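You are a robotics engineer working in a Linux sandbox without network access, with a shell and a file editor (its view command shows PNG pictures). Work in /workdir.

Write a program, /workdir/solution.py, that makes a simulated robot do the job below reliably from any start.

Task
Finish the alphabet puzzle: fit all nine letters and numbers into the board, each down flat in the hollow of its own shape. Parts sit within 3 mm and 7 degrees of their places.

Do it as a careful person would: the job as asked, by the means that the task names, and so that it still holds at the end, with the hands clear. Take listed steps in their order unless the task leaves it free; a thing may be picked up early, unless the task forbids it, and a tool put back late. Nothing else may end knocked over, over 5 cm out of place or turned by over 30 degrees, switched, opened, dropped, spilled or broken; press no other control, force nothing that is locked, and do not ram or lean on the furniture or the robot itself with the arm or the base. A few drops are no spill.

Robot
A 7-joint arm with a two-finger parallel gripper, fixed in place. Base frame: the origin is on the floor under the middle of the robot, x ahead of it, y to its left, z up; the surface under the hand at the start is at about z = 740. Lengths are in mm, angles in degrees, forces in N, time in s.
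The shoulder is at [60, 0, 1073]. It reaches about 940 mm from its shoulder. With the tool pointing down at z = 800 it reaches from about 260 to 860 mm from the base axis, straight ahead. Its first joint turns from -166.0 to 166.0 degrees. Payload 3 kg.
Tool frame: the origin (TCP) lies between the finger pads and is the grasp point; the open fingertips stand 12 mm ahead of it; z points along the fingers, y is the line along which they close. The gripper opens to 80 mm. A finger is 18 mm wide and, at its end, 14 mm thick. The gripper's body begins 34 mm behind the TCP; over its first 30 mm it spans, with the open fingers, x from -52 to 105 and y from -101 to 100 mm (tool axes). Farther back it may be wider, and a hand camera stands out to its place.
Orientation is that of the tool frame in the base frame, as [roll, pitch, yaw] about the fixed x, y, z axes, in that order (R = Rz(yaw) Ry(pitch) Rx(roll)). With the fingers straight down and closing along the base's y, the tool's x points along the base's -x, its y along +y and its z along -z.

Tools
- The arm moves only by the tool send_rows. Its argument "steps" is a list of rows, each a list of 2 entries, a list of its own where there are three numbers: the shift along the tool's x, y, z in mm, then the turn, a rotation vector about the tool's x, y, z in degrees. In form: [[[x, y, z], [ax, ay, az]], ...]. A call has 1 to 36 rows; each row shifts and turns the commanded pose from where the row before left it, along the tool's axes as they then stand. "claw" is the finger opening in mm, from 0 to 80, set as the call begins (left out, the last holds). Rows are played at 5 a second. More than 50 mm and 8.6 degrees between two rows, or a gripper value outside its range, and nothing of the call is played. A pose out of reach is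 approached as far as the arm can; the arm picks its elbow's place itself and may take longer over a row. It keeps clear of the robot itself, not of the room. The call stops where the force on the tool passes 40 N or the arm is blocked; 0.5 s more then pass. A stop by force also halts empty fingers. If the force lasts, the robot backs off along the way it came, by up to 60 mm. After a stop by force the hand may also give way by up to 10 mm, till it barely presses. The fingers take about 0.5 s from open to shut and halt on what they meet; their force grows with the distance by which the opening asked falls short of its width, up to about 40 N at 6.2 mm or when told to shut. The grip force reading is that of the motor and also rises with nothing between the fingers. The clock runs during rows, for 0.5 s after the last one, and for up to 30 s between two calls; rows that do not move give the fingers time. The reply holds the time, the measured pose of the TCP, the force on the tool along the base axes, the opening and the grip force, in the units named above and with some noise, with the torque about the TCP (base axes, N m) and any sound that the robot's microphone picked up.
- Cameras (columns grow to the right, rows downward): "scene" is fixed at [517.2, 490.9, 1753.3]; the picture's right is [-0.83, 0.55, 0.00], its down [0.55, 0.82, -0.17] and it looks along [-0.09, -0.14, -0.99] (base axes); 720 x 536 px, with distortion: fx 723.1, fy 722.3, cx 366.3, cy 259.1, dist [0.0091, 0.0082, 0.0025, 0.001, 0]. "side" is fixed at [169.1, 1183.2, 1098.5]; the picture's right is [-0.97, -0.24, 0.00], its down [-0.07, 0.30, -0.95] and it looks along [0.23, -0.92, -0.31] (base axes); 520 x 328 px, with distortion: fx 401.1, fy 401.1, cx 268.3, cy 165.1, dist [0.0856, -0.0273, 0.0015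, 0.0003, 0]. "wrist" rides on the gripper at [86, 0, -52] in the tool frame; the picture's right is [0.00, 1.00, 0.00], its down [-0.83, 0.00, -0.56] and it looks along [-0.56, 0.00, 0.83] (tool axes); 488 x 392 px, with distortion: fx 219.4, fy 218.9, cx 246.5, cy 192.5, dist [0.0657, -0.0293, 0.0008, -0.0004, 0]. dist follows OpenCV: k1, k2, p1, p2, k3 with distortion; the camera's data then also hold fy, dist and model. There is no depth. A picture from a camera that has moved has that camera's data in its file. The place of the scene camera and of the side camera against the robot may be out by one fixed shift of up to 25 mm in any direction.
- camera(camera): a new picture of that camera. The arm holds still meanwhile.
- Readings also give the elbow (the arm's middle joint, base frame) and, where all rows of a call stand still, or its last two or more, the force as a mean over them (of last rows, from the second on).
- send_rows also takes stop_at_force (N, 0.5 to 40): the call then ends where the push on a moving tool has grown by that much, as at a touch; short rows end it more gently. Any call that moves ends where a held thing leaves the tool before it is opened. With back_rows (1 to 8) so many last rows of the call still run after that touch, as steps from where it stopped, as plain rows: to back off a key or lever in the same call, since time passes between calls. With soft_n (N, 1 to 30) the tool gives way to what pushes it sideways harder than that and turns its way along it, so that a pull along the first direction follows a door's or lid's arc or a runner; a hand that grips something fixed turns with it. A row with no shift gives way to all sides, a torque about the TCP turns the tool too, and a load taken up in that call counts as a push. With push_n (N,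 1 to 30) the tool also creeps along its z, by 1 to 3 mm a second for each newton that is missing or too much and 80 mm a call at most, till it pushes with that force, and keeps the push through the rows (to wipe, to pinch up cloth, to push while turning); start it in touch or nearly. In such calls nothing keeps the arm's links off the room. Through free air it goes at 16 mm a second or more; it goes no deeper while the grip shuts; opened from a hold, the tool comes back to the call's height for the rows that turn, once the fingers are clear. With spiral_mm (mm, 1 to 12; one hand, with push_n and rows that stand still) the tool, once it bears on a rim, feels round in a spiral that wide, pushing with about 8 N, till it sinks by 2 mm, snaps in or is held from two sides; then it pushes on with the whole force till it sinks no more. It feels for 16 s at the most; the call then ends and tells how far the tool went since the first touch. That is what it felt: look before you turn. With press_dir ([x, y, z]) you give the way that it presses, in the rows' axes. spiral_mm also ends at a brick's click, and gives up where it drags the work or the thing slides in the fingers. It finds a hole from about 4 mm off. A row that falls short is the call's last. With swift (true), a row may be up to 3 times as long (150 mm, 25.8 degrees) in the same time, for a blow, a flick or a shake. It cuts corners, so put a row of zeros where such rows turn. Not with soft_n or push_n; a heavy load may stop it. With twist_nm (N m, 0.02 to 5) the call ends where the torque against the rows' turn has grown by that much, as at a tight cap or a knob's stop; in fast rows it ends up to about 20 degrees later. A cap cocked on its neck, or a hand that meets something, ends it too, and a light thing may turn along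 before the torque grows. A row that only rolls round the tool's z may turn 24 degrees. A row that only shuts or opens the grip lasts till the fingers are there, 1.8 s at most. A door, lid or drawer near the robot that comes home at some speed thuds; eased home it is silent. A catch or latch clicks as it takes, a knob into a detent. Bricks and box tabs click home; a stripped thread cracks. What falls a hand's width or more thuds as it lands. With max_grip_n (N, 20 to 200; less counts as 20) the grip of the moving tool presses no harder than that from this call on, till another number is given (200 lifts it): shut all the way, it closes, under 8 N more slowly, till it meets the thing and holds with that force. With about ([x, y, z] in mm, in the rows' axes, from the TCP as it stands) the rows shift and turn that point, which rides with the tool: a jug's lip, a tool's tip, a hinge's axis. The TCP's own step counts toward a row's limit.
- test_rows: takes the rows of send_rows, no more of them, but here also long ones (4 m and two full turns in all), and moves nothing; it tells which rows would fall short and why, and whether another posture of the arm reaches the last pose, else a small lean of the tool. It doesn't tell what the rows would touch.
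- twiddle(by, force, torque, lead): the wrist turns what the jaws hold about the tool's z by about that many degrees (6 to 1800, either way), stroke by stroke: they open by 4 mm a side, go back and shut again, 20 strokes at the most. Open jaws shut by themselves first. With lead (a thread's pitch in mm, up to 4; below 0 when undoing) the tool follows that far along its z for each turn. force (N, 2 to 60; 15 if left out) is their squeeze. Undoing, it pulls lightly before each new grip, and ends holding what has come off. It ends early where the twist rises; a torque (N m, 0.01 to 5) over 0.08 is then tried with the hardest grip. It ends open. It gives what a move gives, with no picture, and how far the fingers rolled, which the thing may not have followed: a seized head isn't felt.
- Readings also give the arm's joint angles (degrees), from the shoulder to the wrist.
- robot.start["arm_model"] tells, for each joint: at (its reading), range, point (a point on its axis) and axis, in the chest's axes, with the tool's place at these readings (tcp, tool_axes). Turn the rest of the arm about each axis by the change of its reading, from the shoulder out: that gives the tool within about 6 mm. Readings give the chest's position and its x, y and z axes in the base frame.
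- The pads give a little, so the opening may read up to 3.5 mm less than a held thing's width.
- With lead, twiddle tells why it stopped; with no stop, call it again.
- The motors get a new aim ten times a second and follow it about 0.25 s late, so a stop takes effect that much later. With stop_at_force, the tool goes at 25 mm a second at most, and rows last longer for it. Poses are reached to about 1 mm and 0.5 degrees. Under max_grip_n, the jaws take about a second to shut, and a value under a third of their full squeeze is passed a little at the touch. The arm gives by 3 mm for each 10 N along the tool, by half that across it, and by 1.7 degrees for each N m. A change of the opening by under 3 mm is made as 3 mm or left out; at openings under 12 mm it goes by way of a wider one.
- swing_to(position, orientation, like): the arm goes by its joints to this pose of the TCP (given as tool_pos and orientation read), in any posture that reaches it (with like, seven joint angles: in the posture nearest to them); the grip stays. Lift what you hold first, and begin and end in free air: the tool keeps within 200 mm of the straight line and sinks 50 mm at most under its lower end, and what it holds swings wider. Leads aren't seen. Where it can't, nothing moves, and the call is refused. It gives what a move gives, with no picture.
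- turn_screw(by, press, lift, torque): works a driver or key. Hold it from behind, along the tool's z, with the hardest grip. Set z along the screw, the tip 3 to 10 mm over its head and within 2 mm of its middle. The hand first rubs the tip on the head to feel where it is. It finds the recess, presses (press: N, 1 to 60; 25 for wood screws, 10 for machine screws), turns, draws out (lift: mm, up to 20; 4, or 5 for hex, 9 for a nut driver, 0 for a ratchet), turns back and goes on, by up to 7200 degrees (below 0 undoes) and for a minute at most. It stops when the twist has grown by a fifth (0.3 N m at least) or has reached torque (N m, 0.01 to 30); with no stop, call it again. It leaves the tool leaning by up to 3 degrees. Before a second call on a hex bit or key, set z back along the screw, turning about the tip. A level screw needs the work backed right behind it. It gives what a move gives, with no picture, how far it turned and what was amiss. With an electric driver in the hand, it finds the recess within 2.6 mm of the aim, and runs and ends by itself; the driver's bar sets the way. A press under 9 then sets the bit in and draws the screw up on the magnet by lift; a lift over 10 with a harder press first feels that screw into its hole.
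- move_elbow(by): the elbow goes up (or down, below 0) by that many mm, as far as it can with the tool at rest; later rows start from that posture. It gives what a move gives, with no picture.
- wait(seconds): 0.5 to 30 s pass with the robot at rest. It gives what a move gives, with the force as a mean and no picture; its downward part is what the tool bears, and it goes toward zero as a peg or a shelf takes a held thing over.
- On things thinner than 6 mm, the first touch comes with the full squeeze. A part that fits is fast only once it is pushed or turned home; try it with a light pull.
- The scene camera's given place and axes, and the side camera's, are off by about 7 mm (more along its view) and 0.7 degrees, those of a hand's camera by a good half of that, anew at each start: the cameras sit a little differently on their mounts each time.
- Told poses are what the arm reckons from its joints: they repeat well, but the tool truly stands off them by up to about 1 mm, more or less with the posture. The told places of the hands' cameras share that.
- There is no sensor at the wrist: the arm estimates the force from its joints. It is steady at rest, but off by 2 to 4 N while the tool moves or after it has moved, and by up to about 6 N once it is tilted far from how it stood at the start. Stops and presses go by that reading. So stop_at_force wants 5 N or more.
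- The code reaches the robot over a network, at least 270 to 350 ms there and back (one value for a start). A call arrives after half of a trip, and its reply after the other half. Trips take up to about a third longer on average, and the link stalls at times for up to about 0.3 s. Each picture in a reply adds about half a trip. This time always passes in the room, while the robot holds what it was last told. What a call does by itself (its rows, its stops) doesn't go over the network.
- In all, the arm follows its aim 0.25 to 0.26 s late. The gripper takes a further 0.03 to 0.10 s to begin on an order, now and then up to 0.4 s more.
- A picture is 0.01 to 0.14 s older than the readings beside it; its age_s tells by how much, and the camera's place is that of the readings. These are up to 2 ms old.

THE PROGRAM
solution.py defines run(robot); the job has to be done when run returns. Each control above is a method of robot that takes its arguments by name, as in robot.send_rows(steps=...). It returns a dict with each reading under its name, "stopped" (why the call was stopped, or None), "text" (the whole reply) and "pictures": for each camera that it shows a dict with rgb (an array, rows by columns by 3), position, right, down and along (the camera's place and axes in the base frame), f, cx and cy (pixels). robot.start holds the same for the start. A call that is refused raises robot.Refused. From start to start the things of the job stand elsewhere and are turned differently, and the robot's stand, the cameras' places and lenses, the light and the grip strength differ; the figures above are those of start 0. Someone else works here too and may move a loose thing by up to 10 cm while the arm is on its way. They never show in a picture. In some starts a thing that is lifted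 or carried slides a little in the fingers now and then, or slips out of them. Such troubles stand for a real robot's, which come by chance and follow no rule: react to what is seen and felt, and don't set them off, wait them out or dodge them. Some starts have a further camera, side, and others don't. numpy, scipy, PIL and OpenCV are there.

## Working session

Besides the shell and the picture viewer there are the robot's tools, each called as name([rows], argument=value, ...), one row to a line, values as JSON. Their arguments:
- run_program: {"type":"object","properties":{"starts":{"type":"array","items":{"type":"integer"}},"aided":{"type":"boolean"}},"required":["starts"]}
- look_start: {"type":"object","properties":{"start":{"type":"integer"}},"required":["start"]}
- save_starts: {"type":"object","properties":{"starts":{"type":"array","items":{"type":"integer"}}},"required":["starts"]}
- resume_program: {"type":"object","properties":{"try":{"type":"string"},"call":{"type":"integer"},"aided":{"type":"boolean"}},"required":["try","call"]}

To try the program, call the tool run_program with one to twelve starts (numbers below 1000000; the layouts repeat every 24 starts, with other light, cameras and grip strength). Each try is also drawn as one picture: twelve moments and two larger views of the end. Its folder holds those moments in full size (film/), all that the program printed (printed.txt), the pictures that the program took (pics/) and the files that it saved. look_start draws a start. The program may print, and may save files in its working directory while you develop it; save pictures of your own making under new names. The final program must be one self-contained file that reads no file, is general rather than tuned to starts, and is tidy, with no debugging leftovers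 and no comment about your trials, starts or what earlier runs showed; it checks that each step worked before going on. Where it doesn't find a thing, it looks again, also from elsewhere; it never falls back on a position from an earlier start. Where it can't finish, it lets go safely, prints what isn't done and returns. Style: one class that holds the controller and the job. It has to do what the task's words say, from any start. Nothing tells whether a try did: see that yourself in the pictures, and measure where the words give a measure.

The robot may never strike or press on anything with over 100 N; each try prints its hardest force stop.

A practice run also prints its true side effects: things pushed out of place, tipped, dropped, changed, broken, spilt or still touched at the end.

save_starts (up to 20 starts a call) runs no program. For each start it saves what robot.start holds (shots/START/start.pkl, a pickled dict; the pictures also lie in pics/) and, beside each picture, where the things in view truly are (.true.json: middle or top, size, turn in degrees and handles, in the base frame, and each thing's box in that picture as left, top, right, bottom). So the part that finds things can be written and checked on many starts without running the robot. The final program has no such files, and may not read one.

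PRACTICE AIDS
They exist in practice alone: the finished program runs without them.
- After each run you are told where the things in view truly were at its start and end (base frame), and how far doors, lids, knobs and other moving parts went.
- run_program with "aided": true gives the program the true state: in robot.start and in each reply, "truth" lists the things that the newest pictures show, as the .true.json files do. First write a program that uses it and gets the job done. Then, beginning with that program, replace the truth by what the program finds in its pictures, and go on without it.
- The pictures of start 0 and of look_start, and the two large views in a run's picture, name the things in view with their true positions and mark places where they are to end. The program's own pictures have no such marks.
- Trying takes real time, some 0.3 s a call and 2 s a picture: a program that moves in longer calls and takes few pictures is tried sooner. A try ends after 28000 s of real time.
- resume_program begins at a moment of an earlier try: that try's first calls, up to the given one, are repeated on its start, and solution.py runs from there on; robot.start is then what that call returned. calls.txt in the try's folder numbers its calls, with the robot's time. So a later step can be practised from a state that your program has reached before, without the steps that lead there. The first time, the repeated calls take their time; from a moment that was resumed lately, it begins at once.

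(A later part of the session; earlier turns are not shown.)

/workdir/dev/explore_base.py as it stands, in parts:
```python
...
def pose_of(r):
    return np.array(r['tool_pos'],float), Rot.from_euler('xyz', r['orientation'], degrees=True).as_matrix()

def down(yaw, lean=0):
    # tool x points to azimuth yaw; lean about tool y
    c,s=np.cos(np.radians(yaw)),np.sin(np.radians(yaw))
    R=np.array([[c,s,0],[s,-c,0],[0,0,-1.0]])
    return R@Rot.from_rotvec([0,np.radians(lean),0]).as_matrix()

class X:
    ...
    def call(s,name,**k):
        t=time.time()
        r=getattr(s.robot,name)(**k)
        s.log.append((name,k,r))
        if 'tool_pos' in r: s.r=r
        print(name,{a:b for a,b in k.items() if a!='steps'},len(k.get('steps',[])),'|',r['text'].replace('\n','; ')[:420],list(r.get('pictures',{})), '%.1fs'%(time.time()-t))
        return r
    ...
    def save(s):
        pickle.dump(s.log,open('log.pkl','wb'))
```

run_program(starts=[0], aided=true)

```text
start 0: the program ran to its end; ended at 18 s after 13 calls; force stops 0; side effects: none; picture: runs/004_start0/film.png
truly, at the start (base frame, mm): puzzle board middle [455.0, 445.0, 747.0], turned -43.0 degrees; pink capital letter middle [672.0, 351.0, 753.0], turned -76.0 degrees; yellow capital letter middle [270.0, 565.0, 753.0], turned -25.0 degrees; green capital letter middle [318.0, 742.0, 753.0], turned 95.0 degrees; red small letter middle [672.0, 211.0, 753.0], turned 24.0 degrees; orange small letter middle [204.0, 631.0, 753.0], turned -95.0 degrees; blue small letter middle [604.0, 272.0, 753.0], turned -151.0 degrees; purple number middle [294.0, 655.0, 753.0], turned 30.0 degrees; blue number middle [742.0, 290.0, 753.0], turned -16.0 degrees; red number middle [383.0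, 678.0, 753.0], turned -65.0 degrees; puzzle tray middle [678.0, 288.0, 746.0], turned -41.0 degrees
truly, at the end (base frame, mm): puzzle board middle [455.0, 445.0, 747.0], turned -43.0 degrees; pink capital letter middle [672.0, 351.0, 753.0], turned -76.0 degrees; yellow capital letter middle [270.0, 565.0, 753.0], turned -25.0 degrees; green capital letter middle [318.0, 742.0, 753.0], turned 95.0 degrees; red small letter middle [672.0, 211.0, 753.0], turned 24.0 degrees; orange small letter middle [204.0, 631.0, 753.0], turned -95.0 degrees; blue small letter middle [604.0, 272.0, 753.0], turned -151.0 degrees; purple number middle [294.0, 655.0, 753.0], turned 30.0 degrees; blue number middle [742.0, 290.0, 753.0], turned -16.0 degrees; red number middle [383.0, 678.0, 753.0], turned -65.0 degrees; puzzle tray middle [678.0, 288.0, 746.0], turned -41.0 degrees; puzzle tray middle [293.0, 654.0, 746.0], turned -45.0 degrees
foot_top_z': [740.0, 753.0]}, {'name': 'puzzle tray', 'centre': [293.0, 654.0, 746.0], 'size': [200.0, 260.0, 13.0], 'yaw': -45.0, 'tilt': 0, 'foot_top_z': [740.0, 753.0]}], 'pictures': {}}
test_rows {} 1 | would fall short: row 1 (row 1: joint 7 at its end (1 is at the shoulder); short by 354.0 mm and 0.0 degrees; no clear posture reaches the last pose from here) [] 0.2s
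{'stopped': None, 'text': 'would fall short: row 1 (row 1: joint 7 at its end (1 is at the shoulder); short by 354.0 mm and 0.0 degrees; no clear posture reaches the last pose from here)', 'would fall short': 'row 1 (row 1: joint 7 at its end (1 is at the shoulder); short by 354.0 mm and 0.0 degrees; no clear posture reaches the last pose from here)', 'truth': [{'name': 'puzzle board', 'centre': [455.0, 445.0, 747.0], 'size': [270.0, 220.0, 14.0], 'yaw': -43.0, 'tilt': 0, 'foot_top_z': [740.0, 754.0]}, {'name': 'pink capital letter', 'centre': [672.0, 351.0, 753.0], 'size': [48.0, 54.0, 18.0], 'yaw': -76.0, 'tilt': 0, 'foot_top_z': [744.0, 762.0]}, {'name': 'yellow capital letter', 'centre': [270.0, 565.0, 753.0], 'size': [41.0, 54.0, 18.0], 'yaw': -25.0, 'tilt': 0, 'foot_top_z': [744.0, 762.0]}, {'name': 'green capital letter', 'centre': [318.0, 742.0, 753.0], 'size': [44.0, 54.0, 18.0], 'yaw': 95.0, 'tilt': 0, 'foot_top_z': [744.0, 762.0]}, {'name': 'red small letter', 'centre': [672.0, 211.0, 753.0], 'size': [39.0, 40.0, 18.0], 'yaw': 24.0, 'tilt': 0, 'foot_top_z': [744.0, 762.0]}, {'name': 'orange small letter', 'centre': [204.0, 631.0, 753.0], 'size': [39.0, 54.0, 18.0], 'yaw': -95.0, 'tilt': 0, 'foot_top_z': [744.0, 762.0]}, {'name': 'blue small letter', 'centre': [604.0, 272.0, 753.0], 'size': [34.0, 41.0, 18.0], 'yaw': -151.0, 'tilt': 0, 'foot_top_z': [744.0, 762.0]}, {'name': 'purple number', 'centre': [294.0, 655.0, 753.0], 'size': [36.0, 54.0, 18.0], 'yaw': 30.0, 'tilt': 0, 'foot_top_z': [744.0, 762.0]}, {'name': 'blue number', 'centre': [742.0, 290.0, 753.0], 'size': [39.0, 54.0, 18.0], 'yaw': -16.0, 'tilt': 0, 'foot_top_z': [744.0, 762.0]}, {'name': 'red number', 'centre': [383.0, 678.0, 753.0], 'size': [37.0, 54.0, 18.0], 'yaw': -65.0, 'tilt': 0, 'foot_top_z':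 [744.0, 762.0]}, {'name': 'puzzle tray', 'centre': [678.0, 288.0, 746.0], 'size': [200.0, 260.0, 13.0], 'yaw': -41.0, 'tilt': 0, 'foot_top_z': [740.0, 753.0]}, {'name': 'puzzle tray', 'centre': [293.0, 654.0, 746.0], 'size': [200.0, 260.0, 13.0], 'yaw': -45.0, 'tilt': 0, 'foot_top_z': [740.0, 753.0]}], 'pictures': {}}
```

```bash
cd /workdir/runs/004_start0; ls -R . | head -80; cut -c1-600 printed.txt | tail -n +3 | head -40; cat calls.txt | cut -c1-200
```

```text
.:
calls.txt
film
film.png
log.pkl
pics
printed.txt
solution.py

./film:
00_0s.png
01_0s.png
02_5s.png
03_5s.png
04_5s.png
05_11s.png
06_11s.png
07_17s.png
08_17s.png
09_17s.png
10_18s.png
11_18s.png

./pics:
000_scene.json
000_scene.png
000_side.json
000_side.png
000_wrist.json
000_wrist.png
002_wrist.json
002_wrist.png
005_wrist.json
005_wrist.png
007_wrist.json
007_wrist.png
010_wrist.json
010_wrist.png
012_wrist.json
012_wrist.png
send_rows {} 9 | clock: 2.5; tool_pos: [467.5, 460.4, 850.3]; orientation: [-179.8, -0.1, -131.4]; contact_force: [-2.4, -0.5, 1.0]; ft_torque: [-0.14, -0.33, 0.09]; grip_width: 80.0; grasp_force: 0.0; joint angles: [34.7, 29.9, 14.2, 112.7, -11.5, 38.7, 7.5]; elbow: [234.9, 145.9, 1307.0]; joints allow a turn about the tool's z of: [150.0, -240.0]; chest position: [0.1, -0.1, 1073.1]; chest axes: [[1.0, 0.0, 0.0], [0.0, 1.0, 0.0], [ [] 0.9s
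   err [-0.78  0.44  0.3 ] [ 0.2   0.1  -0.19]
camera {'camera': 'wrist'} 0 | taken ['wrist'] 0.4s
send_rows {} 8 | clock: 5.3; tool_pos: [449.1, 463.6, 849.7]; orientation: [-180.0, 0.1, -71.6]; contact_force: [-2.5, 1.5, 0.3]; ft_torque: [-0.06, -0.1, -0.11]; grip_width: 80.0; grasp_force: 0.2; joint angles: [24.8, 30.8, 25.7, 114.7, -20.5, 38.9, -44.9]; elbow: [250.1, 126.9, 1306.0]; joints allow a turn about the tool's z of: [210.0, -190.0]; chest position: [0.1, 0.0, 1073.1]; chest axes: [[1.0, 0.0, 0.0], [0.0, 1.0, -0.0001], [] 0.8s
   err [ 0.42 -0.38 -0.3 ] [ 0.   -0.1   0.01]
camera {'camera': 'wrist'} 0 | taken ['wrist'] 0.6s
send_rows {} 8 | clock: 8.1; tool_pos: [468.8, 460.7, 849.9]; orientation: [179.7, -0.1, -131.7]; contact_force: [-2.2, 0.7, -0.9]; ft_torque: [-0.11, -0.07, -0.1]; grip_width: 80.0; grasp_force: 0.0; joint angles: [34.2, 30.1, 14.6, 112.5, -11.1, 38.7, 7.3]; elbow: [237.0, 144.9, 1305.9]; joints allow a turn about the tool's z of: [150.0, -240.0]; chest position: [0.1, -0.1, 1073.1]; chest axes: [[1.0, 0.0, 0.0], [0.0, 1.0, 0.0], [0 [] 0.8s
   err [ 0.52  0.74 -0.1 ] [-0.3   0.1   0.11]
camera {'camera': 'wrist'} 0 | taken ['wrist'] 0.4s
send_rows {} 10 | clock: 11.3; tool_pos: [471.9, 434.4, 850.0]; orientation: [-179.9, 0.1, 148.0]; contact_force: [-0.3, 1.5, 1.6]; ft_torque: [-0.31, 0.03, -0.15]; grip_width: 80.0; grasp_force: 0.1; joint angles: [47.0, 26.9, -0.5, 116.7, 0.2, 36.5, 78.5]; elbow: [208.1, 157.9, 1317.0]; joints allow a turn about the tool's z of: [80.0, -320.0]; chest position: [0.1, -0.1, 1073.1]; chest axes: [[1.0, 0.0, 0.0], [0.0, 1.0, 0.0], [0.0, [] 1.2s
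   err [-0.14 -0.12  0.  ] [ 0.1  -0.1   0.41]
camera {'camera': 'wrist'} 0 | taken ['wrist'] 0.6s
send_rows {} 10 | clock: 15.3; tool_pos: [448.5, 424.4, 849.5]; orientation: [180.0, -0.1, 68.8]; contact_force: [-2.9, 1.2, 0.1]; ft_torque: [-0.07, -0.17, -0.1]; grip_width: 80.0; grasp_force: 0.1; joint angles: [112.8, 58.8, -70.9, 116.7, 67.4, 61.1, 118.6]; elbow: [22.1, 291.9, 1214.1]; joints allow a turn about the tool's z of: [0.0, -360.0]; chest position: [0.1, -0.1, 1073.1]; chest axes: [[1.0, 0.0, 0.0], [0.0, 1.0, 0.0], [0.0 [] 1.4s
   err [ 0.86 -2.   -0.5 ] [ 0.    0.1  -0.39]
camera {'camera': 'wrist'} 0 | taken ['wrist'] 0.5s
dict_keys(['stopped', 'text', 'taken', 'truth', 'pictures'])
wait {'seconds': 0.5} 0 | clock: 17.0; tool_pos: [448.4, 424.3, 849.5]; orientation: [180.0, -0.1, 68.7]; contact_force: [-2.9, 1.3, 0.0]; mean force: [-2.88, 1.16, 0.08]; ft_torque: [-0.09, -0.17, -0.1]; grip_width: 80.0; grasp_force: 0.0; joint angles: [112.8, 58.8, -70.9, 116.7, 67.4, 61.1, 118.6]; elbow: [22.1, 291.9, 1214.1]; chest position: [0.1, -0.1, 1073.1]; chest axes: [[1.0, 0.0, 0.0], [0.0, 1.0, 0.0], [0.0, 0.0, 1.0]] [] 0.5s
test_rows {} 1 | every row is in reach [] 0.3s
{'stopped': None, 'text': 'every row is in reach', 'every row is in reach': '', 'truth': [{'name': 'puzzle board', 'centre': [455.0, 445.0, 747.0], 'size': [270.0, 220.0, 14.0], 'yaw': -43.0, 'tilt': 0, 'foot_top_z': [740.0, 754.0]}, {'name': 'pink capital letter', 'centre': [672.0, 351.0, 753.0], 'size': [48.0, 54.0, 18.0], 'yaw': -76.0, 'tilt': 0, 'foot_top_z': [744.0, 762.0]}, {'name': 'yellow capital letter', 'centre': [270.0, 565.0, 753.0], 'size': [41.0, 54.0, 18.0], 'yaw': -25.0, 'tilt': 0, 'foot_top_z': [744.0, 762.0]}, {'name': 'green capital letter', 'centre': [318.0, 742.0, 753.0], 
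test_rows {} 1 | would fall short: row 1 (row 1: joint 7 at its end (1 is at the shoulder); short by 354.0 mm and 0.0 degrees; no clear posture reaches the last pose from here) [] 0.2s
{'stopped': None, 'text': 'would fall short: row 1 (row 1: joint 7 at its end (1 is at the shoulder); short by 354.0 mm and 0.0 degrees; no clear posture reaches the last pose from here)', 'would fall short': 'row 1 (row 1: joint 7 at its end (1 is at the shoulder); short by 354.0 mm and 0.0 degrees; no clear posture reaches the last pose from here)', 'truth': [{'name': 'puzzle board', 'centre': [455.0, 445.0, 747.0], 'size': [270.0, 220.0, 14.0], 'yaw': -43.0, 'tilt': 0, 'foot_top_z': [740.0, 754.0]}, {'name': 'pink capital letter', 'centre': [672.0, 351.0, 753.0], 'size': [48.0, 54.0, 18.0],
1 2.5 s send_rows
2 2.8 s camera
3 5.3 s send_rows
4 5.6 s camera
5 8.1 s send_rows
6 8.4 s camera
7 11.3 s send_rows
8 11.6 s camera
9 15.3 s send_rows
10 15.6 s camera
11 17.0 s wait
12 17.3 s test_rows
13 17.6 s test_rows
```

```bash
cd /workdir/runs/004_start0; python3 -c "
import cv2,numpy as np
ims=[cv2.resize(cv2.imread(f'pics/{n}_wrist.png'),None,fx=2,fy=2,interpolation=cv2.INTER_CUBIC) for n in ['002','005','010','012']]
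cv2.imwrite('/tmp/a.png',np.vstack([np.hstack(ims[:2]),np.hstack(ims[2:])]))
"; cat pics/002_wrist.json
```

```text
{"position": [410.1, 396.3, 902.9], "right": [-0.7493, 0.6623, -0.0014], "down": [0.5473, 0.6201, 0.5621], "along": [0.3731, 0.4204, -0.8271], "f": 219.4, "cx": 246.5, "cy": 192.5, "fy": 218.9, "dist": [0.0657, -0.0293, 0.0008, -0.0004, 0], "model": "radial", "age_s": 0.029}
```

View /tmp/a.png

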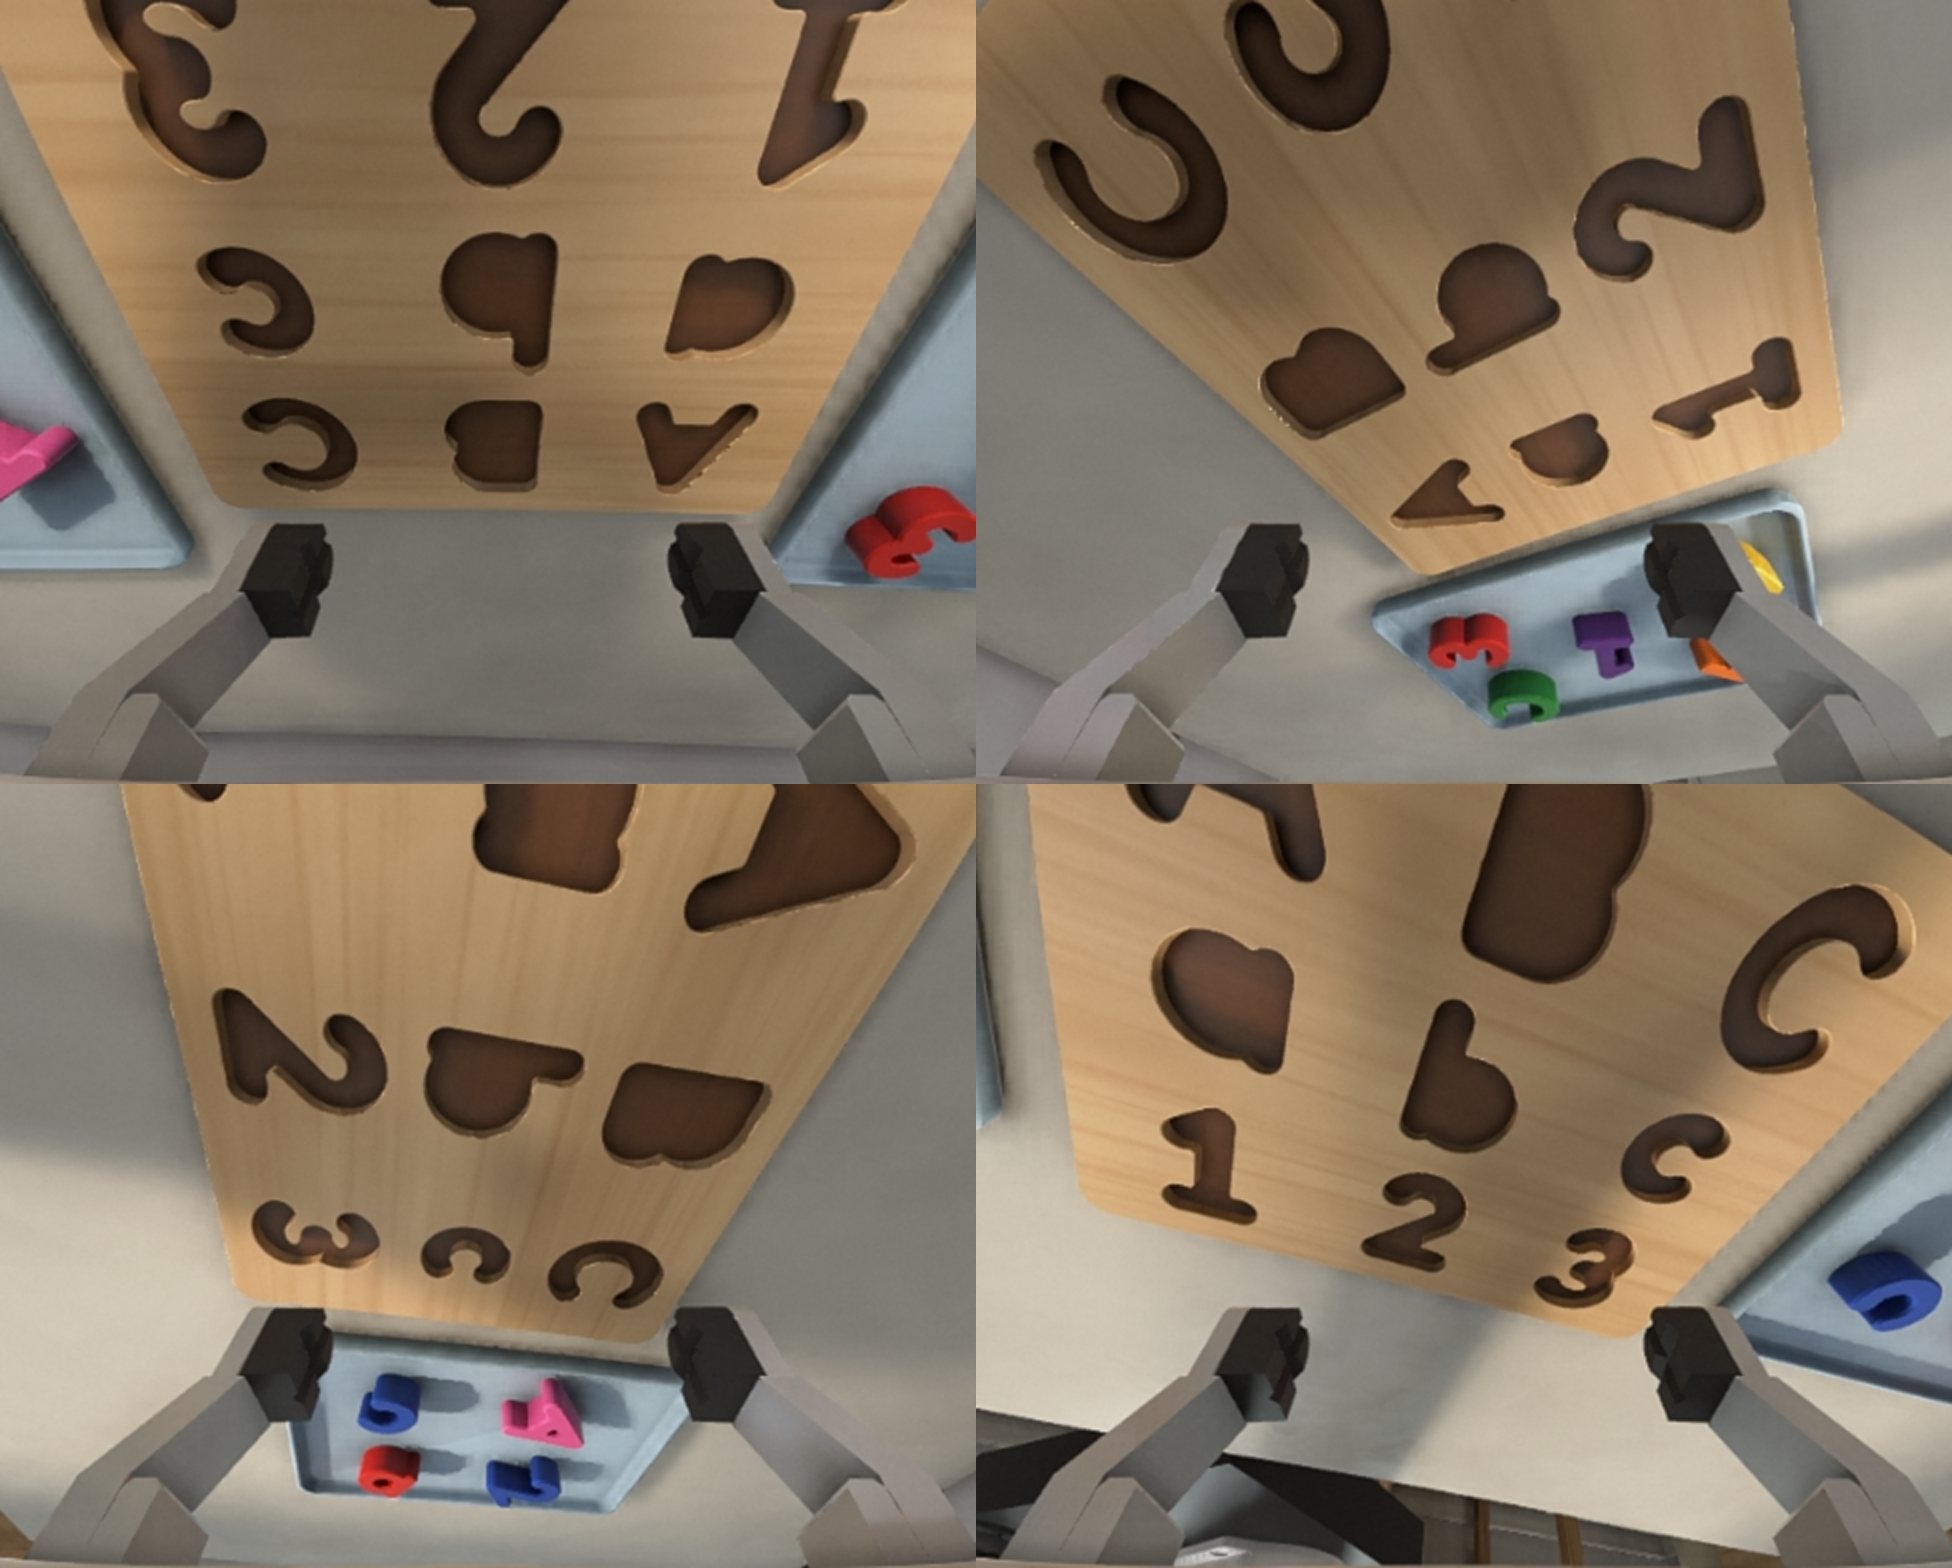

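View /workdir/runs/004_start0/film.png

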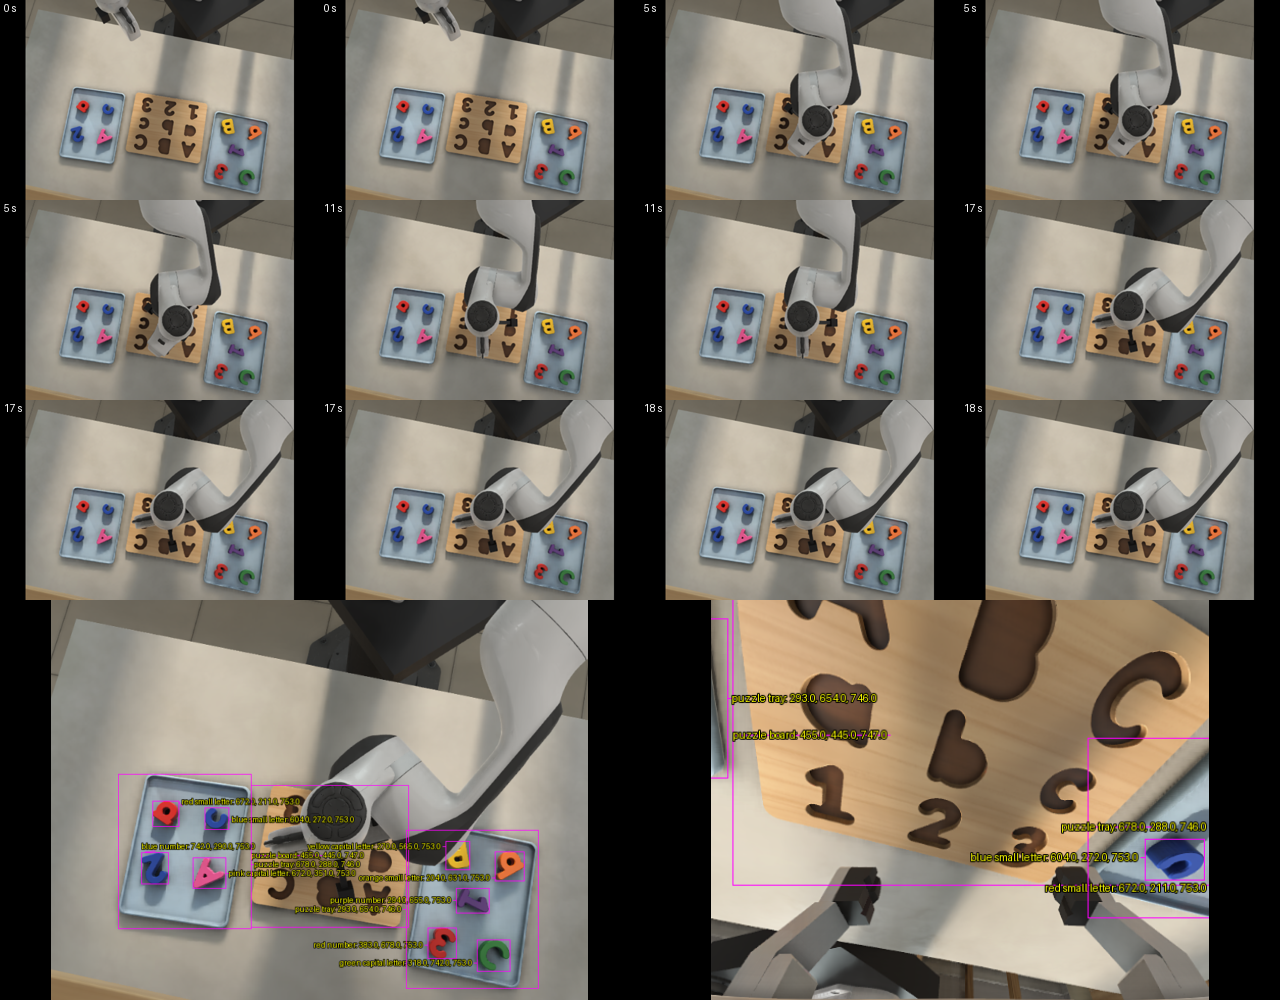

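```bash
cd /workdir; cat >> dev/explore_base.py <<'EOF'
    def az(s,p): return np.degrees(np.arctan2(p[1],p[0]-60))
    def cur(s):
        p,R=pose_of(s.r)
        y=R[:,1]; yaw=np.degrees(np.arctan2(y[0],-y[1]))
        dy=(yaw-s.az(p)-180+135)%360-135
        Rl=down(yaw).T@R
        return p,dy,np.degrees(np.arctan2(Rl[0,2],Rl[2,2]))
    def goc(s,p,dy,lean=0,step=45,turn=8,**k):
        p=np.array(p,float); p0,dy0,l0=s.cur(); _,R0=pose_of(s.r)
        n=int(max(1,np.ceil(np.linalg.norm(p-p0)/step),np.ceil((np.hypot(abs(dy-dy0)+abs(s.az(p)-s.az(p0)),lean-l0)+.5)/turn)))
        rows=[];pk,Rk=p0,R0
        for i in range(1,n+1):
            t=i/n; pn=p0+(p-p0)*t; Rn=down(s.az(pn)+180+dy0+(dy-dy0)*t,l0+(lean-l0)*t)
            rows.append([(Rk.T@(pn-pk)).tolist(),np.degrees(Rot.from_matrix(Rk.T@Rn).as_rotvec()).tolist()]); pk,Rk=pn,Rn
        for i in range(0,len(rows),36):
            r=s.call('send_rows',steps=rows[i:i+36],**k)
        p1,R1=pose_of(r)
        print('   err',(p1-p).round(2),np.degrees(Rot.from_matrix(Rk.T@R1).as_rotvec()).round(2))
        return r
    def view(s,c,dy,off,z,lean=0):
        c=np.array(c[:2],float)
        R=down(s.az(c)+180+dy)
        p=np.r_[c-R[:2,0]*off,z]
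        s.goc(p,dy+s.az(c)-s.az(p),lean)
        s.call('wait',seconds=0.5)
        s.call('camera',camera='wrist')
EOF
cat dev/explore_base.py > solution.py; cat >> solution.py <<'EOF'
def run(robot):
    x=X(robot)
    th={t['name']:t for t in robot.start['truth']}
    b=np.array(th['puzzle board']['centre'],float); by=np.radians(th['puzzle board']['yaw'])
    Rb=np.array([[np.cos(by),-np.sin(by)],[np.sin(by),np.cos(by)]])
    try:
        x.goc(np.r_[b[:2],900],0)
        for dy in [-90,0,90,180]:
            x.view(b,dy,60,900)
        x.view(b,180,100,880,25)
        x.view(b,90,100,880,25)
        x.view(b,0,100,880,20)
        x.view(b,0,0,880,-15)
        order=[-90,0,90,180]
        for i in (-1,0,1):
            for j in (-1,0,1):
                for dy in order:
                    x.view(b[:2]+Rb@[85*i,68*j],dy,55,795)
                order=order[::-1]
        for n,t in th.items():
            if 'puzzle' in n: continue
            c=t['centre']
            x.goc(np.r_[c[:2],820],order[0])
            for dy in order:
                x.view(c,dy,65,800)
                x.view(c,dy+(10 if dy<100 else -10),10,790)
            order=order[::-1]
        x.goc(np.r_[b[:2],820],0,claw=0)
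        x.call('camera',camera='wrist')
        for q in ([42,34],[0,68],[-42,-34]):
            p=b[:2]+Rb@q
            x.goc(np.r_[p,775],0)
            x.goc(np.r_[p,752],0,step=1,stop_at_force=6)
            x.call('wait',seconds=0.5)
            x.call('camera',camera='wrist')
            x.goc(np.r_[p,775],0)
    finally:
        x.save()
EOF
```

```text
(no output)
```

run_program(starts=[1], aided=true)

```text
start 1: the program ran to its end; ended at 573 s after 375 calls; force stops 0; side effects: none; picture: runs/005_start1/film.png
truly, at the start (base frame, mm): puzzle board middle [581.0, -11.0, 747.0], turned -85.0 degrees; pink capital letter middle [664.0, -229.0, 753.0], turned -125.0 degrees; yellow capital letter middle [540.0, 209.0, 753.0], turned -70.0 degrees; green capital letter middle [699.0, 300.0, 753.0], turned 50.0 degrees; red small letter middle [559.0, -321.0, 753.0], turned -25.0 degrees; orange small letter middle [540.0, 302.0, 753.0], turned -140.0 degrees; blue small letter middle [559.0, -229.0, 753.0], turned 160.0 degrees; purple number middle [621.0, 255.0, 753.0], turned -15.0 degrees; blue number middle [664.0, -321.0, 753.0], turned -65.0 degrees; red number middle [700.0, 209.0, 753.0], turned -110.0 degrees; puzzle tray middle [620.0, -275.0, 746.0], turned -90.0 degrees
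truly, at the end (base frame, mm): puzzle board middle [581.0, -11.0, 747.0], turned -85.0 degrees; pink capital letter middle [664.0, -229.0, 753.0], turned -125.0 degrees; yellow capital letter middle [540.0, 209.0, 753.0], turned -70.0 degrees; green capital letter middle [699.0, 300.0, 753.0], turned 50.0 degrees; red small letter middle [559.0, -321.0, 753.0], turned -25.0 degrees; orange small letter middle [540.0, 302.0, 753.0], turned -140.0 degrees; blue small letter middle [559.0, -229.0, 753.0], turned 160.0 degrees; purple number middle [621.0, 255.0, 753.0], turned -15.0 degrees; blue number middle [664.0, -321.0, 753.0], turned -65.0 degrees; red number middle [676.0, 228.0, 753.0], turned -109.0 degrees; puzzle tray middle [620.0, 255.0, 746.0], turned -90.0 degrees; puzzle tray middle [620.0, -275.0, 746.0], turned -90.0 degrees
 taken ['wrist'] 0.6s
send_rows {} 1 | clock: 565.1; tool_pos: [648.6, -5.1, 774.5]; orientation: [-179.9, -0.1, 179.4]; contact_force: [0.2, 0.0, -1.1]; ft_torque: [0.0, -0.03, 0.03]; grip_width: 0.0; grasp_force: 16.6; joint angles: [-121.7, -65.3, 117.5, 111.3, 73.5, 57.2, -41.4]; elbow: [281.1, 219.2, 1170.1]; joints allow a turn about the tool's z of: [160.0, -190.0]; chest position: [0.0, -0.0, 1072.9]; chest axes: [[1.0, 0.0, 0.0], [0.0, 1.0, 0.0], [] 0.7s
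   err [-0.14 -0.03 -0.5 ] [0.1  0.1  0.11]
send_rows {} 3 | clock: 566.7; tool_pos: [543.2, 27.9, 774.9]; orientation: [-180.0, 0.2, -176.7]; contact_force: [0.3, 0.5, -0.7]; ft_torque: [0.08, -0.03, -0.13]; grip_width: 0.0; grasp_force: 16.6; joint angles: [-106.0, -57.1, 116.2, 131.9, 78.4, 50.2, -49.1]; elbow: [210.0, 254.0, 1214.1]; joints allow a turn about the tool's z of: [160.0, -190.0]; chest position: [0.0, -0.0, 1072.9]; chest axes: [[1.0, 0.0, 0.0], [0.0, 1.0, 0.0 [] 0.6s
   err [-0.27  0.02 -0.1 ] [ 0.  -0.2  0. ]
send_rows {'stop_at_force': 6} 23 | clock: 570.1; tool_pos: [543.1, 27.7, 766.4]; orientation: [180.0, -0.1, -176.8]; contact_force: [0.4, -0.1, -0.7]; ft_torque: [-0.03, 0.02, -0.03]; grip_width: 0.0; grasp_force: 16.8; joint angles: [-106.9, -57.9, 117.4, 131.3, 79.2, 50.0, -49.4]; elbow: [214.0, 254.0, 1209.1]; joints allow a turn about the tool's z of: [160.0, -190.0]; chest position: [0.0, -0.0, 1072.9]; chest axes: [[1.0, 0.0, 0.0], [0.0, 1.0, 0. [] 1.6s
   err [-0.37 -0.18 14.4 ] [-0.   0.1  0.1]
wait {'seconds': 0.5} 0 | clock: 571.4; tool_pos: [543.1, 27.7, 766.4]; orientation: [180.0, -0.1, -176.8]; contact_force: [0.1, -0.2, -0.6]; mean force: [0.21, -0.13, -0.43]; ft_torque: [-0.03, -0.02, -0.02]; grip_width: 0.0; grasp_force: 16.8; joint angles: [-106.9, -57.9, 117.4, 131.3, 79.2, 50.0, -49.4]; elbow: [214.0, 254.0, 1209.1]; chest position: [0.0, -0.0, 1072.9]; chest axes: [[1.0, 0.0, 0.0], [0.0, 1.0, 0.0], [0.0, 0.0, 1.0]] [] 0.9s
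camera {'camera': 'wrist'} 0 | taken ['wrist'] 0.7s
send_rows {} 1 | clock: 573.1; tool_pos: [543.8, 28.3, 775.3]; orientation: [180.0, -0.1, -176.8]; contact_force: [-1.2, -1.1, 0.1]; ft_torque: [0.24, -0.16, -0.04]; grip_width: 0.0; grasp_force: 16.9; joint angles: [-106.0, -57.1, 116.2, 131.7, 78.1, 50.5, -48.8]; elbow: [209.9, 254.1, 1214.0]; joints allow a turn about the tool's z of: [160.0, -190.0]; chest position: [0.0, -0.0, 1072.9]; chest axes: [[1.0, 0.0, 0.0], [0.0, 1.0, 0. [] 0.8s
   err [0.33 0.42 0.3 ] [-0.   0.1  0.1]
```

```bash
cd /workdir/runs/005_start1; python3 -c "
import pickle,numpy as np
L=pickle.load(open('log.pkl','rb'))
last=None
for i,(n,k,r) in enumerate(L):
    if n=='send_rows' and (i<100 or i>355): print(i,len(k['steps']),r['tool_pos'],r['orientation'],r['joint angles'],r['elbow'][2],r['stopped'], r['contact_force'])
    if 'truth' in r:
        for t in r['truth']:
            if t['name']=='red number' and t['centre']!=last: print('RED',i,t, r.get('tool_pos')); last=t['centre']
print(L[-4][2]['text'])
"
```

```text
RED 0 {'name': 'red number', 'centre': [700.0, 209.0, 753.0], 'size': [37.0, 54.0, 18.0], 'yaw': -110.0, 'tilt': 0, 'foot_top_z': [744.0, 762.0]} [281.2, -361.7, 992.6]
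1 15 [580.7, -10.9, 899.7] [-180.0, -0.1, 178.6] [-30.6, 12.4, 29.0, 132.9, -10.0, 36.8, 7.3] 1366.0 None [-1.2, -0.6, 0.0]
2 12 [580.2, -71.5, 899.4] [-179.9, 0.0, 88.9] [-22.2, 11.7, 14.2, 132.2, -4.8, 36.7, 86.7] 1366.0 None [0.4, 0.3, 0.8]
5 12 [640.6, -11.9, 900.9] [-180.0, 0.1, 178.9] [-28.6, 21.2, 28.0, 120.3, -14.8, 41.6, 9.9] 1341.0 None [-0.8, -0.1, 0.0]
8 12 [582.6, 49.2, 899.7] [180.0, -0.2, -91.1] [-42.1, 16.8, 46.9, 131.7, -20.1, 38.5, -69.2] 1358.9 None [-0.2, -0.3, -0.1]
11 13 [521.0, -9.5, 899.2] [-179.9, 0.0, -1.0] [-79.3, 11.9, 76.0, 144.2, -20.5, 34.6, -165.5] 1378.2 None [-0.2, -0.8, 0.3]
14 4 [480.7, -8.6, 880.1] [180.0, -25.0, -1.3] [-122.8, -3.2, 115.6, 165.2, -24.2, -12.5, -160.5] 1387.1 None [0.5, 0.2, 0.4]
17 15 [583.0, 89.2, 880.0] [180.0, -24.9, -91.3] [-98.7, -42.6, 113.6, 125.7, 21.2, 45.9, -86.4] 1283.0 None [-1.6, 0.8, -0.3]
20 12 [680.6, -12.9, 880.0] [-179.9, -20.1, 178.6] [-135.9, -59.0, 117.4, 88.2, 45.9, 85.7, -25.8] 1203.0 None [-0.4, 1.3, -0.5]
23 5 [580.8, -10.6, 879.8] [-180.0, 15.6, 178.6] [-103.9, -39.9, 108.1, 136.6, 74.5, 34.7, -50.0] 1299.1 None [-0.3, -0.2, 0.5]
26 11 [514.0, 13.9, 795.2] [-180.0, 0.0, 98.4] [-102.0, -53.1, 112.4, 138.2, 76.7, 49.4, 34.0] 1238.1 None [-0.5, 0.3, -0.1]
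29 12 [560.7, 75.4, 795.2] [179.8, -0.1, -171.2] [-106.8, -48.4, 119.8, 129.4, 67.1, 45.0, -43.9] 1252.1 None [-1.2, -0.9, 0.5]
32 12 [497.0, 122.6, 795.5] [-179.7, 0.0, -81.4] [-103.1, -33.7, 127.2, 140.5, 58.7, 31.0, -123.8] 1308.1 None [-0.6, -0.6, -0.7]
35 14 [452.4, 60.4, 795.6] [179.9, 0.2, 8.9] [-125.9, -17.9, 143.2, 152.9, 39.8, 16.5, -208.9] 1354.1 None [0.0, 0.4, 0.2]
38 2 [519.4, 65.7, 794.8] [179.9, 0.4, 8.2] [-129.1, -25.6, 143.4, 140.6, 39.6, 23.8, -208.3] 1329.0 None [-0.5, -0.3, -1.2]
41 13 [566.0, 128.5, 795.6] [-179.9, 0.0, -82.0] [-112.7, -39.6, 131.0, 128.0, 54.0, 36.4, -120.1] 1282.0 None [0.1, -0.4, 1.3]
44 12 [627.9, 81.3, 794.3] [180.0, -0.2, -172.1] [-114.9, -54.6, 121.9, 116.0, 64.2, 50.2, -38.9] 1220.1 None [-1.1, 0.9, -0.6]
47 12 [581.5, 18.9, 794.8] [179.9, -0.1, 97.9] [-109.5, -58.9, 113.8, 125.8, 74.7, 54.5, 38.3] 1208.0 None [0.1, -0.4, 1.0]
50 2 [649.4, 24.7, 794.5] [-179.6, 0.2, 97.6] [-117.7, -63.9, 115.5, 111.8, 71.4, 58.6, 44.2] 1179.9 None [0.2, 0.5, -0.2]
53 12 [695.9, 87.4, 795.8] [-180.0, -0.1, -172.1] [-123.8, -60.0, 124.3, 100.9, 60.9, 55.0, -33.9] 1189.8 None [1.1, 1.6, -0.4]
56 12 [633.1, 133.8, 794.2] [-179.7, 0.1, -81.8] [-121.0, -46.0, 133.9, 114.6, 51.2, 41.8, -117.6] 1250.8 None [-0.1, 0.1, 0.1]
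59 13 [586.8, 72.6, 795.3] [-179.9, -0.1, 8.1] [-134.9, -32.3, 146.0, 128.0, 37.4, 29.5, -206.3] 1304.1 None [0.1, -0.3, -1.0]
62 4 [458.0, -15.2, 796.0] [179.9, -0.3, -2.0] [-136.3, -18.0, 142.9, 152.8, 41.4, 16.2, -210.2] 1352.9 None [0.2, 0.2, 0.5]
65 14 [516.0, 37.3, 794.9] [179.5, -0.1, -92.4] [-116.9, -32.6, 129.4, 139.8, 55.2, 30.5, -121.5] 1311.0 None [-0.6, 0.2, -0.3]
68 12 [568.0, -19.4, 794.5] [179.9, 0.2, 177.8] [-118.9, -47.2, 121.3, 129.3, 65.8, 43.4, -43.0] 1256.0 None [-0.6, 0.5, -1.0]
71 12 [510.6, -71.8, 794.8] [180.0, -0.4, 87.4] [-113.6, -52.4, 112.9, 137.8, 76.3, 49.1, 34.1] 1239.9 None [0.3, 0.6, -0.4]
74 2 [580.2, -66.0, 795.0] [-179.7, 0.4, 88.5] [-120.0, -57.4, 115.1, 125.3, 72.4, 52.8, 39.7] 1214.0 None [-1.6, -0.7, -1.0]
77 12 [636.0, -11.7, 794.9] [-179.7, 0.1, 179.1] [-126.0, -52.6, 124.1, 116.0, 61.6, 48.0, -38.1] 1228.1 None [-0.3, -0.6, -0.5]
80 12 [581.6, 44.4, 795.3] [-179.9, 0.3, -91.0] [-125.0, -37.8, 133.8, 128.0, 51.2, 34.9, -119.0] 1288.1 None [-0.9, -0.1, -0.5]
83 13 [526.7, -10.3, 795.4] [179.9, 0.0, -0.9] [-139.6, -25.4, 144.4, 140.4, 38.9, 23.3, -208.1] 1330.1 None [-0.6, 0.6, -0.2]
86 2 [594.2, -5.3, 793.7] [179.8, 0.3, -0.7] [-142.2, -33.3, 144.9, 127.1, 38.2, 30.5, -206.2] 1300.1 None [-0.7, -1.0, -1.3]
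89 13 [649.4, 50.8, 795.0] [179.8, 0.3, -90.5] [-128.4, -47.4, 132.5, 113.4, 52.3, 43.8, -117.5] 1246.0 None [-0.4, -1.1, 0.0]
92 12 [703.5, -5.8, 794.4] [180.0, -0.1, 179.4] [-131.6, -61.6, 123.1, 100.2, 62.5, 56.3, -34.1] 1184.0 None [0.3, 0.2, -0.5]
95 12 [647.8, -60.2, 795.7] [180.0, 0.2, 89.6] [-125.7, -64.4, 115.0, 111.8, 72.1, 58.9, 43.7] 1178.0 None [-0.1, 0.2, 0.0]
98 4 [508.0, -154.8, 794.7] [179.8, -0.1, 77.4] [-123.4, -58.4, 111.0, 134.5, 79.0, 54.2, 34.2] 1213.0 None [-0.7, 0.4, -0.6]
RED 203 {'name': 'red number', 'centre': [676.0, 228.0, 753.0], 'size': [37.0, 54.0, 18.0], 'yaw': -109.0, 'tilt': 0, 'foot_top_z': [744.0, 762.0]} [727.1, 241.1, 800.3]
356 2 [705.0, 200.2, 789.6] [180.0, 0.1, 117.7] [-113.0, -74.1, 114.1, 91.2, 73.1, 66.5, 45.1] 1127.0 None [-0.6, -0.1, 0.3]
359 13 [582.1, -11.2, 820.5] [-179.9, 0.0, 179.3] [-110.5, -57.8, 110.0, 126.6, 72.0, 56.5, -45.1] 1218.3 None [-1.0, 0.2, -0.5]
361 2 [617.6, -50.3, 774.8] [-180.0, -0.2, 174.9] [-122.5, -64.0, 116.4, 117.2, 75.4, 56.3, -43.8] 1178.0 None [-1.0, 0.1, 0.2]
362 23 [618.2, -50.2, 766.5] [-180.0, -0.3, 174.5] [-123.1, -64.8, 117.3, 116.5, 76.1, 56.0, -43.6] 1172.9 stopped in row 12: the force on the tool changed by as much as was asked; the commanded pose now lies on the row's line, as far along as the tool got [0.0, -0.3, 0.5]
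365 1 [618.2, -49.6, 774.7] [-179.9, 0.5, 175.0] [-122.3, -63.9, 116.5, 117.4, 76.0, 55.7, -44.3] 1179.0 None [0.7, 0.4, 0.9]
366 2 [648.7, -5.7, 775.1] [-179.8, -0.3, 179.2] [-121.7, -65.4, 117.3, 111.2, 73.2, 57.5, -41.0] 1170.1 None [-0.3, 0.4, 0.4]
367 24 [649.2, -5.5, 760.6] [179.8, 0.1, 179.8] [-122.7, -66.3, 119.0, 110.6, 75.0, 56.3, -42.4] 1163.1 stopped in row 19: the force on the tool changed by as much as was asked; the commanded pose now lies on the row's line, as far along as the tool got [0.3, 0.4, -0.6]
370 1 [648.6, -5.1, 774.5] [-179.9, -0.1, 179.4] [-121.7, -65.3, 117.5, 111.3, 73.5, 57.2, -41.4] 1170.1 None [0.2, 0.0, -1.1]
371 3 [543.2, 27.9, 774.9] [-180.0, 0.2, -176.7] [-106.0, -57.1, 116.2, 131.9, 78.4, 50.2, -49.1] 1214.1 None [0.3, 0.5, -0.7]
372 23 [543.1, 27.7, 766.4] [180.0, -0.1, -176.8] [-106.9, -57.9, 117.4, 131.3, 79.2, 50.0, -49.4] 1209.1 stopped in row 12: the force on the tool changed by as much as was asked; the commanded pose now lies on the row's line, as far along as the tool got [0.4, -0.1, -0.7]
375 1 [543.8, 28.3, 775.3] [180.0, -0.1, -176.8] [-106.0, -57.1, 116.2, 131.7, 78.1, 50.5, -48.8] 1214.0 None [-1.2, -1.1, 0.1]
clock: 570.1
tool_pos: [543.1, 27.7, 766.4]
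orientation: [180.0, -0.1, -176.8]
contact_force: [0.4, -0.1, -0.7]
ft_torque: [-0.03, 0.02, -0.03]
grip_width: 0.0
grasp_force: 16.8
joint angles: [-106.9, -57.9, 117.4, 131.3, 79.2, 50.0, -49.4]
elbow: [214.0, 254.0, 1209.1]
joints allow a turn about the tool's z of: [160.0, -190.0]
chest position: [0.0, -0.0, 1072.9]
chest axes: [[1.0, 0.0, 0.0], [0.0, 1.0, 0.0], [0.0, 0.0, 1.0]]
stopped in row 12: the force on the tool changed by as much as was asked; the commanded pose now lies on the row's line, as far along as the tool got
```

```bash
cd /workdir/runs/005_start1; python3 -c "
import pickle,numpy as np,cv2
L=pickle.load(open('log.pkl','rb'))
P=[r['pictures']['wrist']['rgb'][...,::-1] for n,k,r in L if n=='camera']
print(len(P))
idx=[44,45,52,53,60,61,68,69,76,77,84,85,92,93,100,101]
cv2.imwrite('/tmp/a.png',np.vstack([np.hstack([P[j] for j in idx[i*4:i*4+4]]) for i in range(4)]))
"
```

```text
120
```

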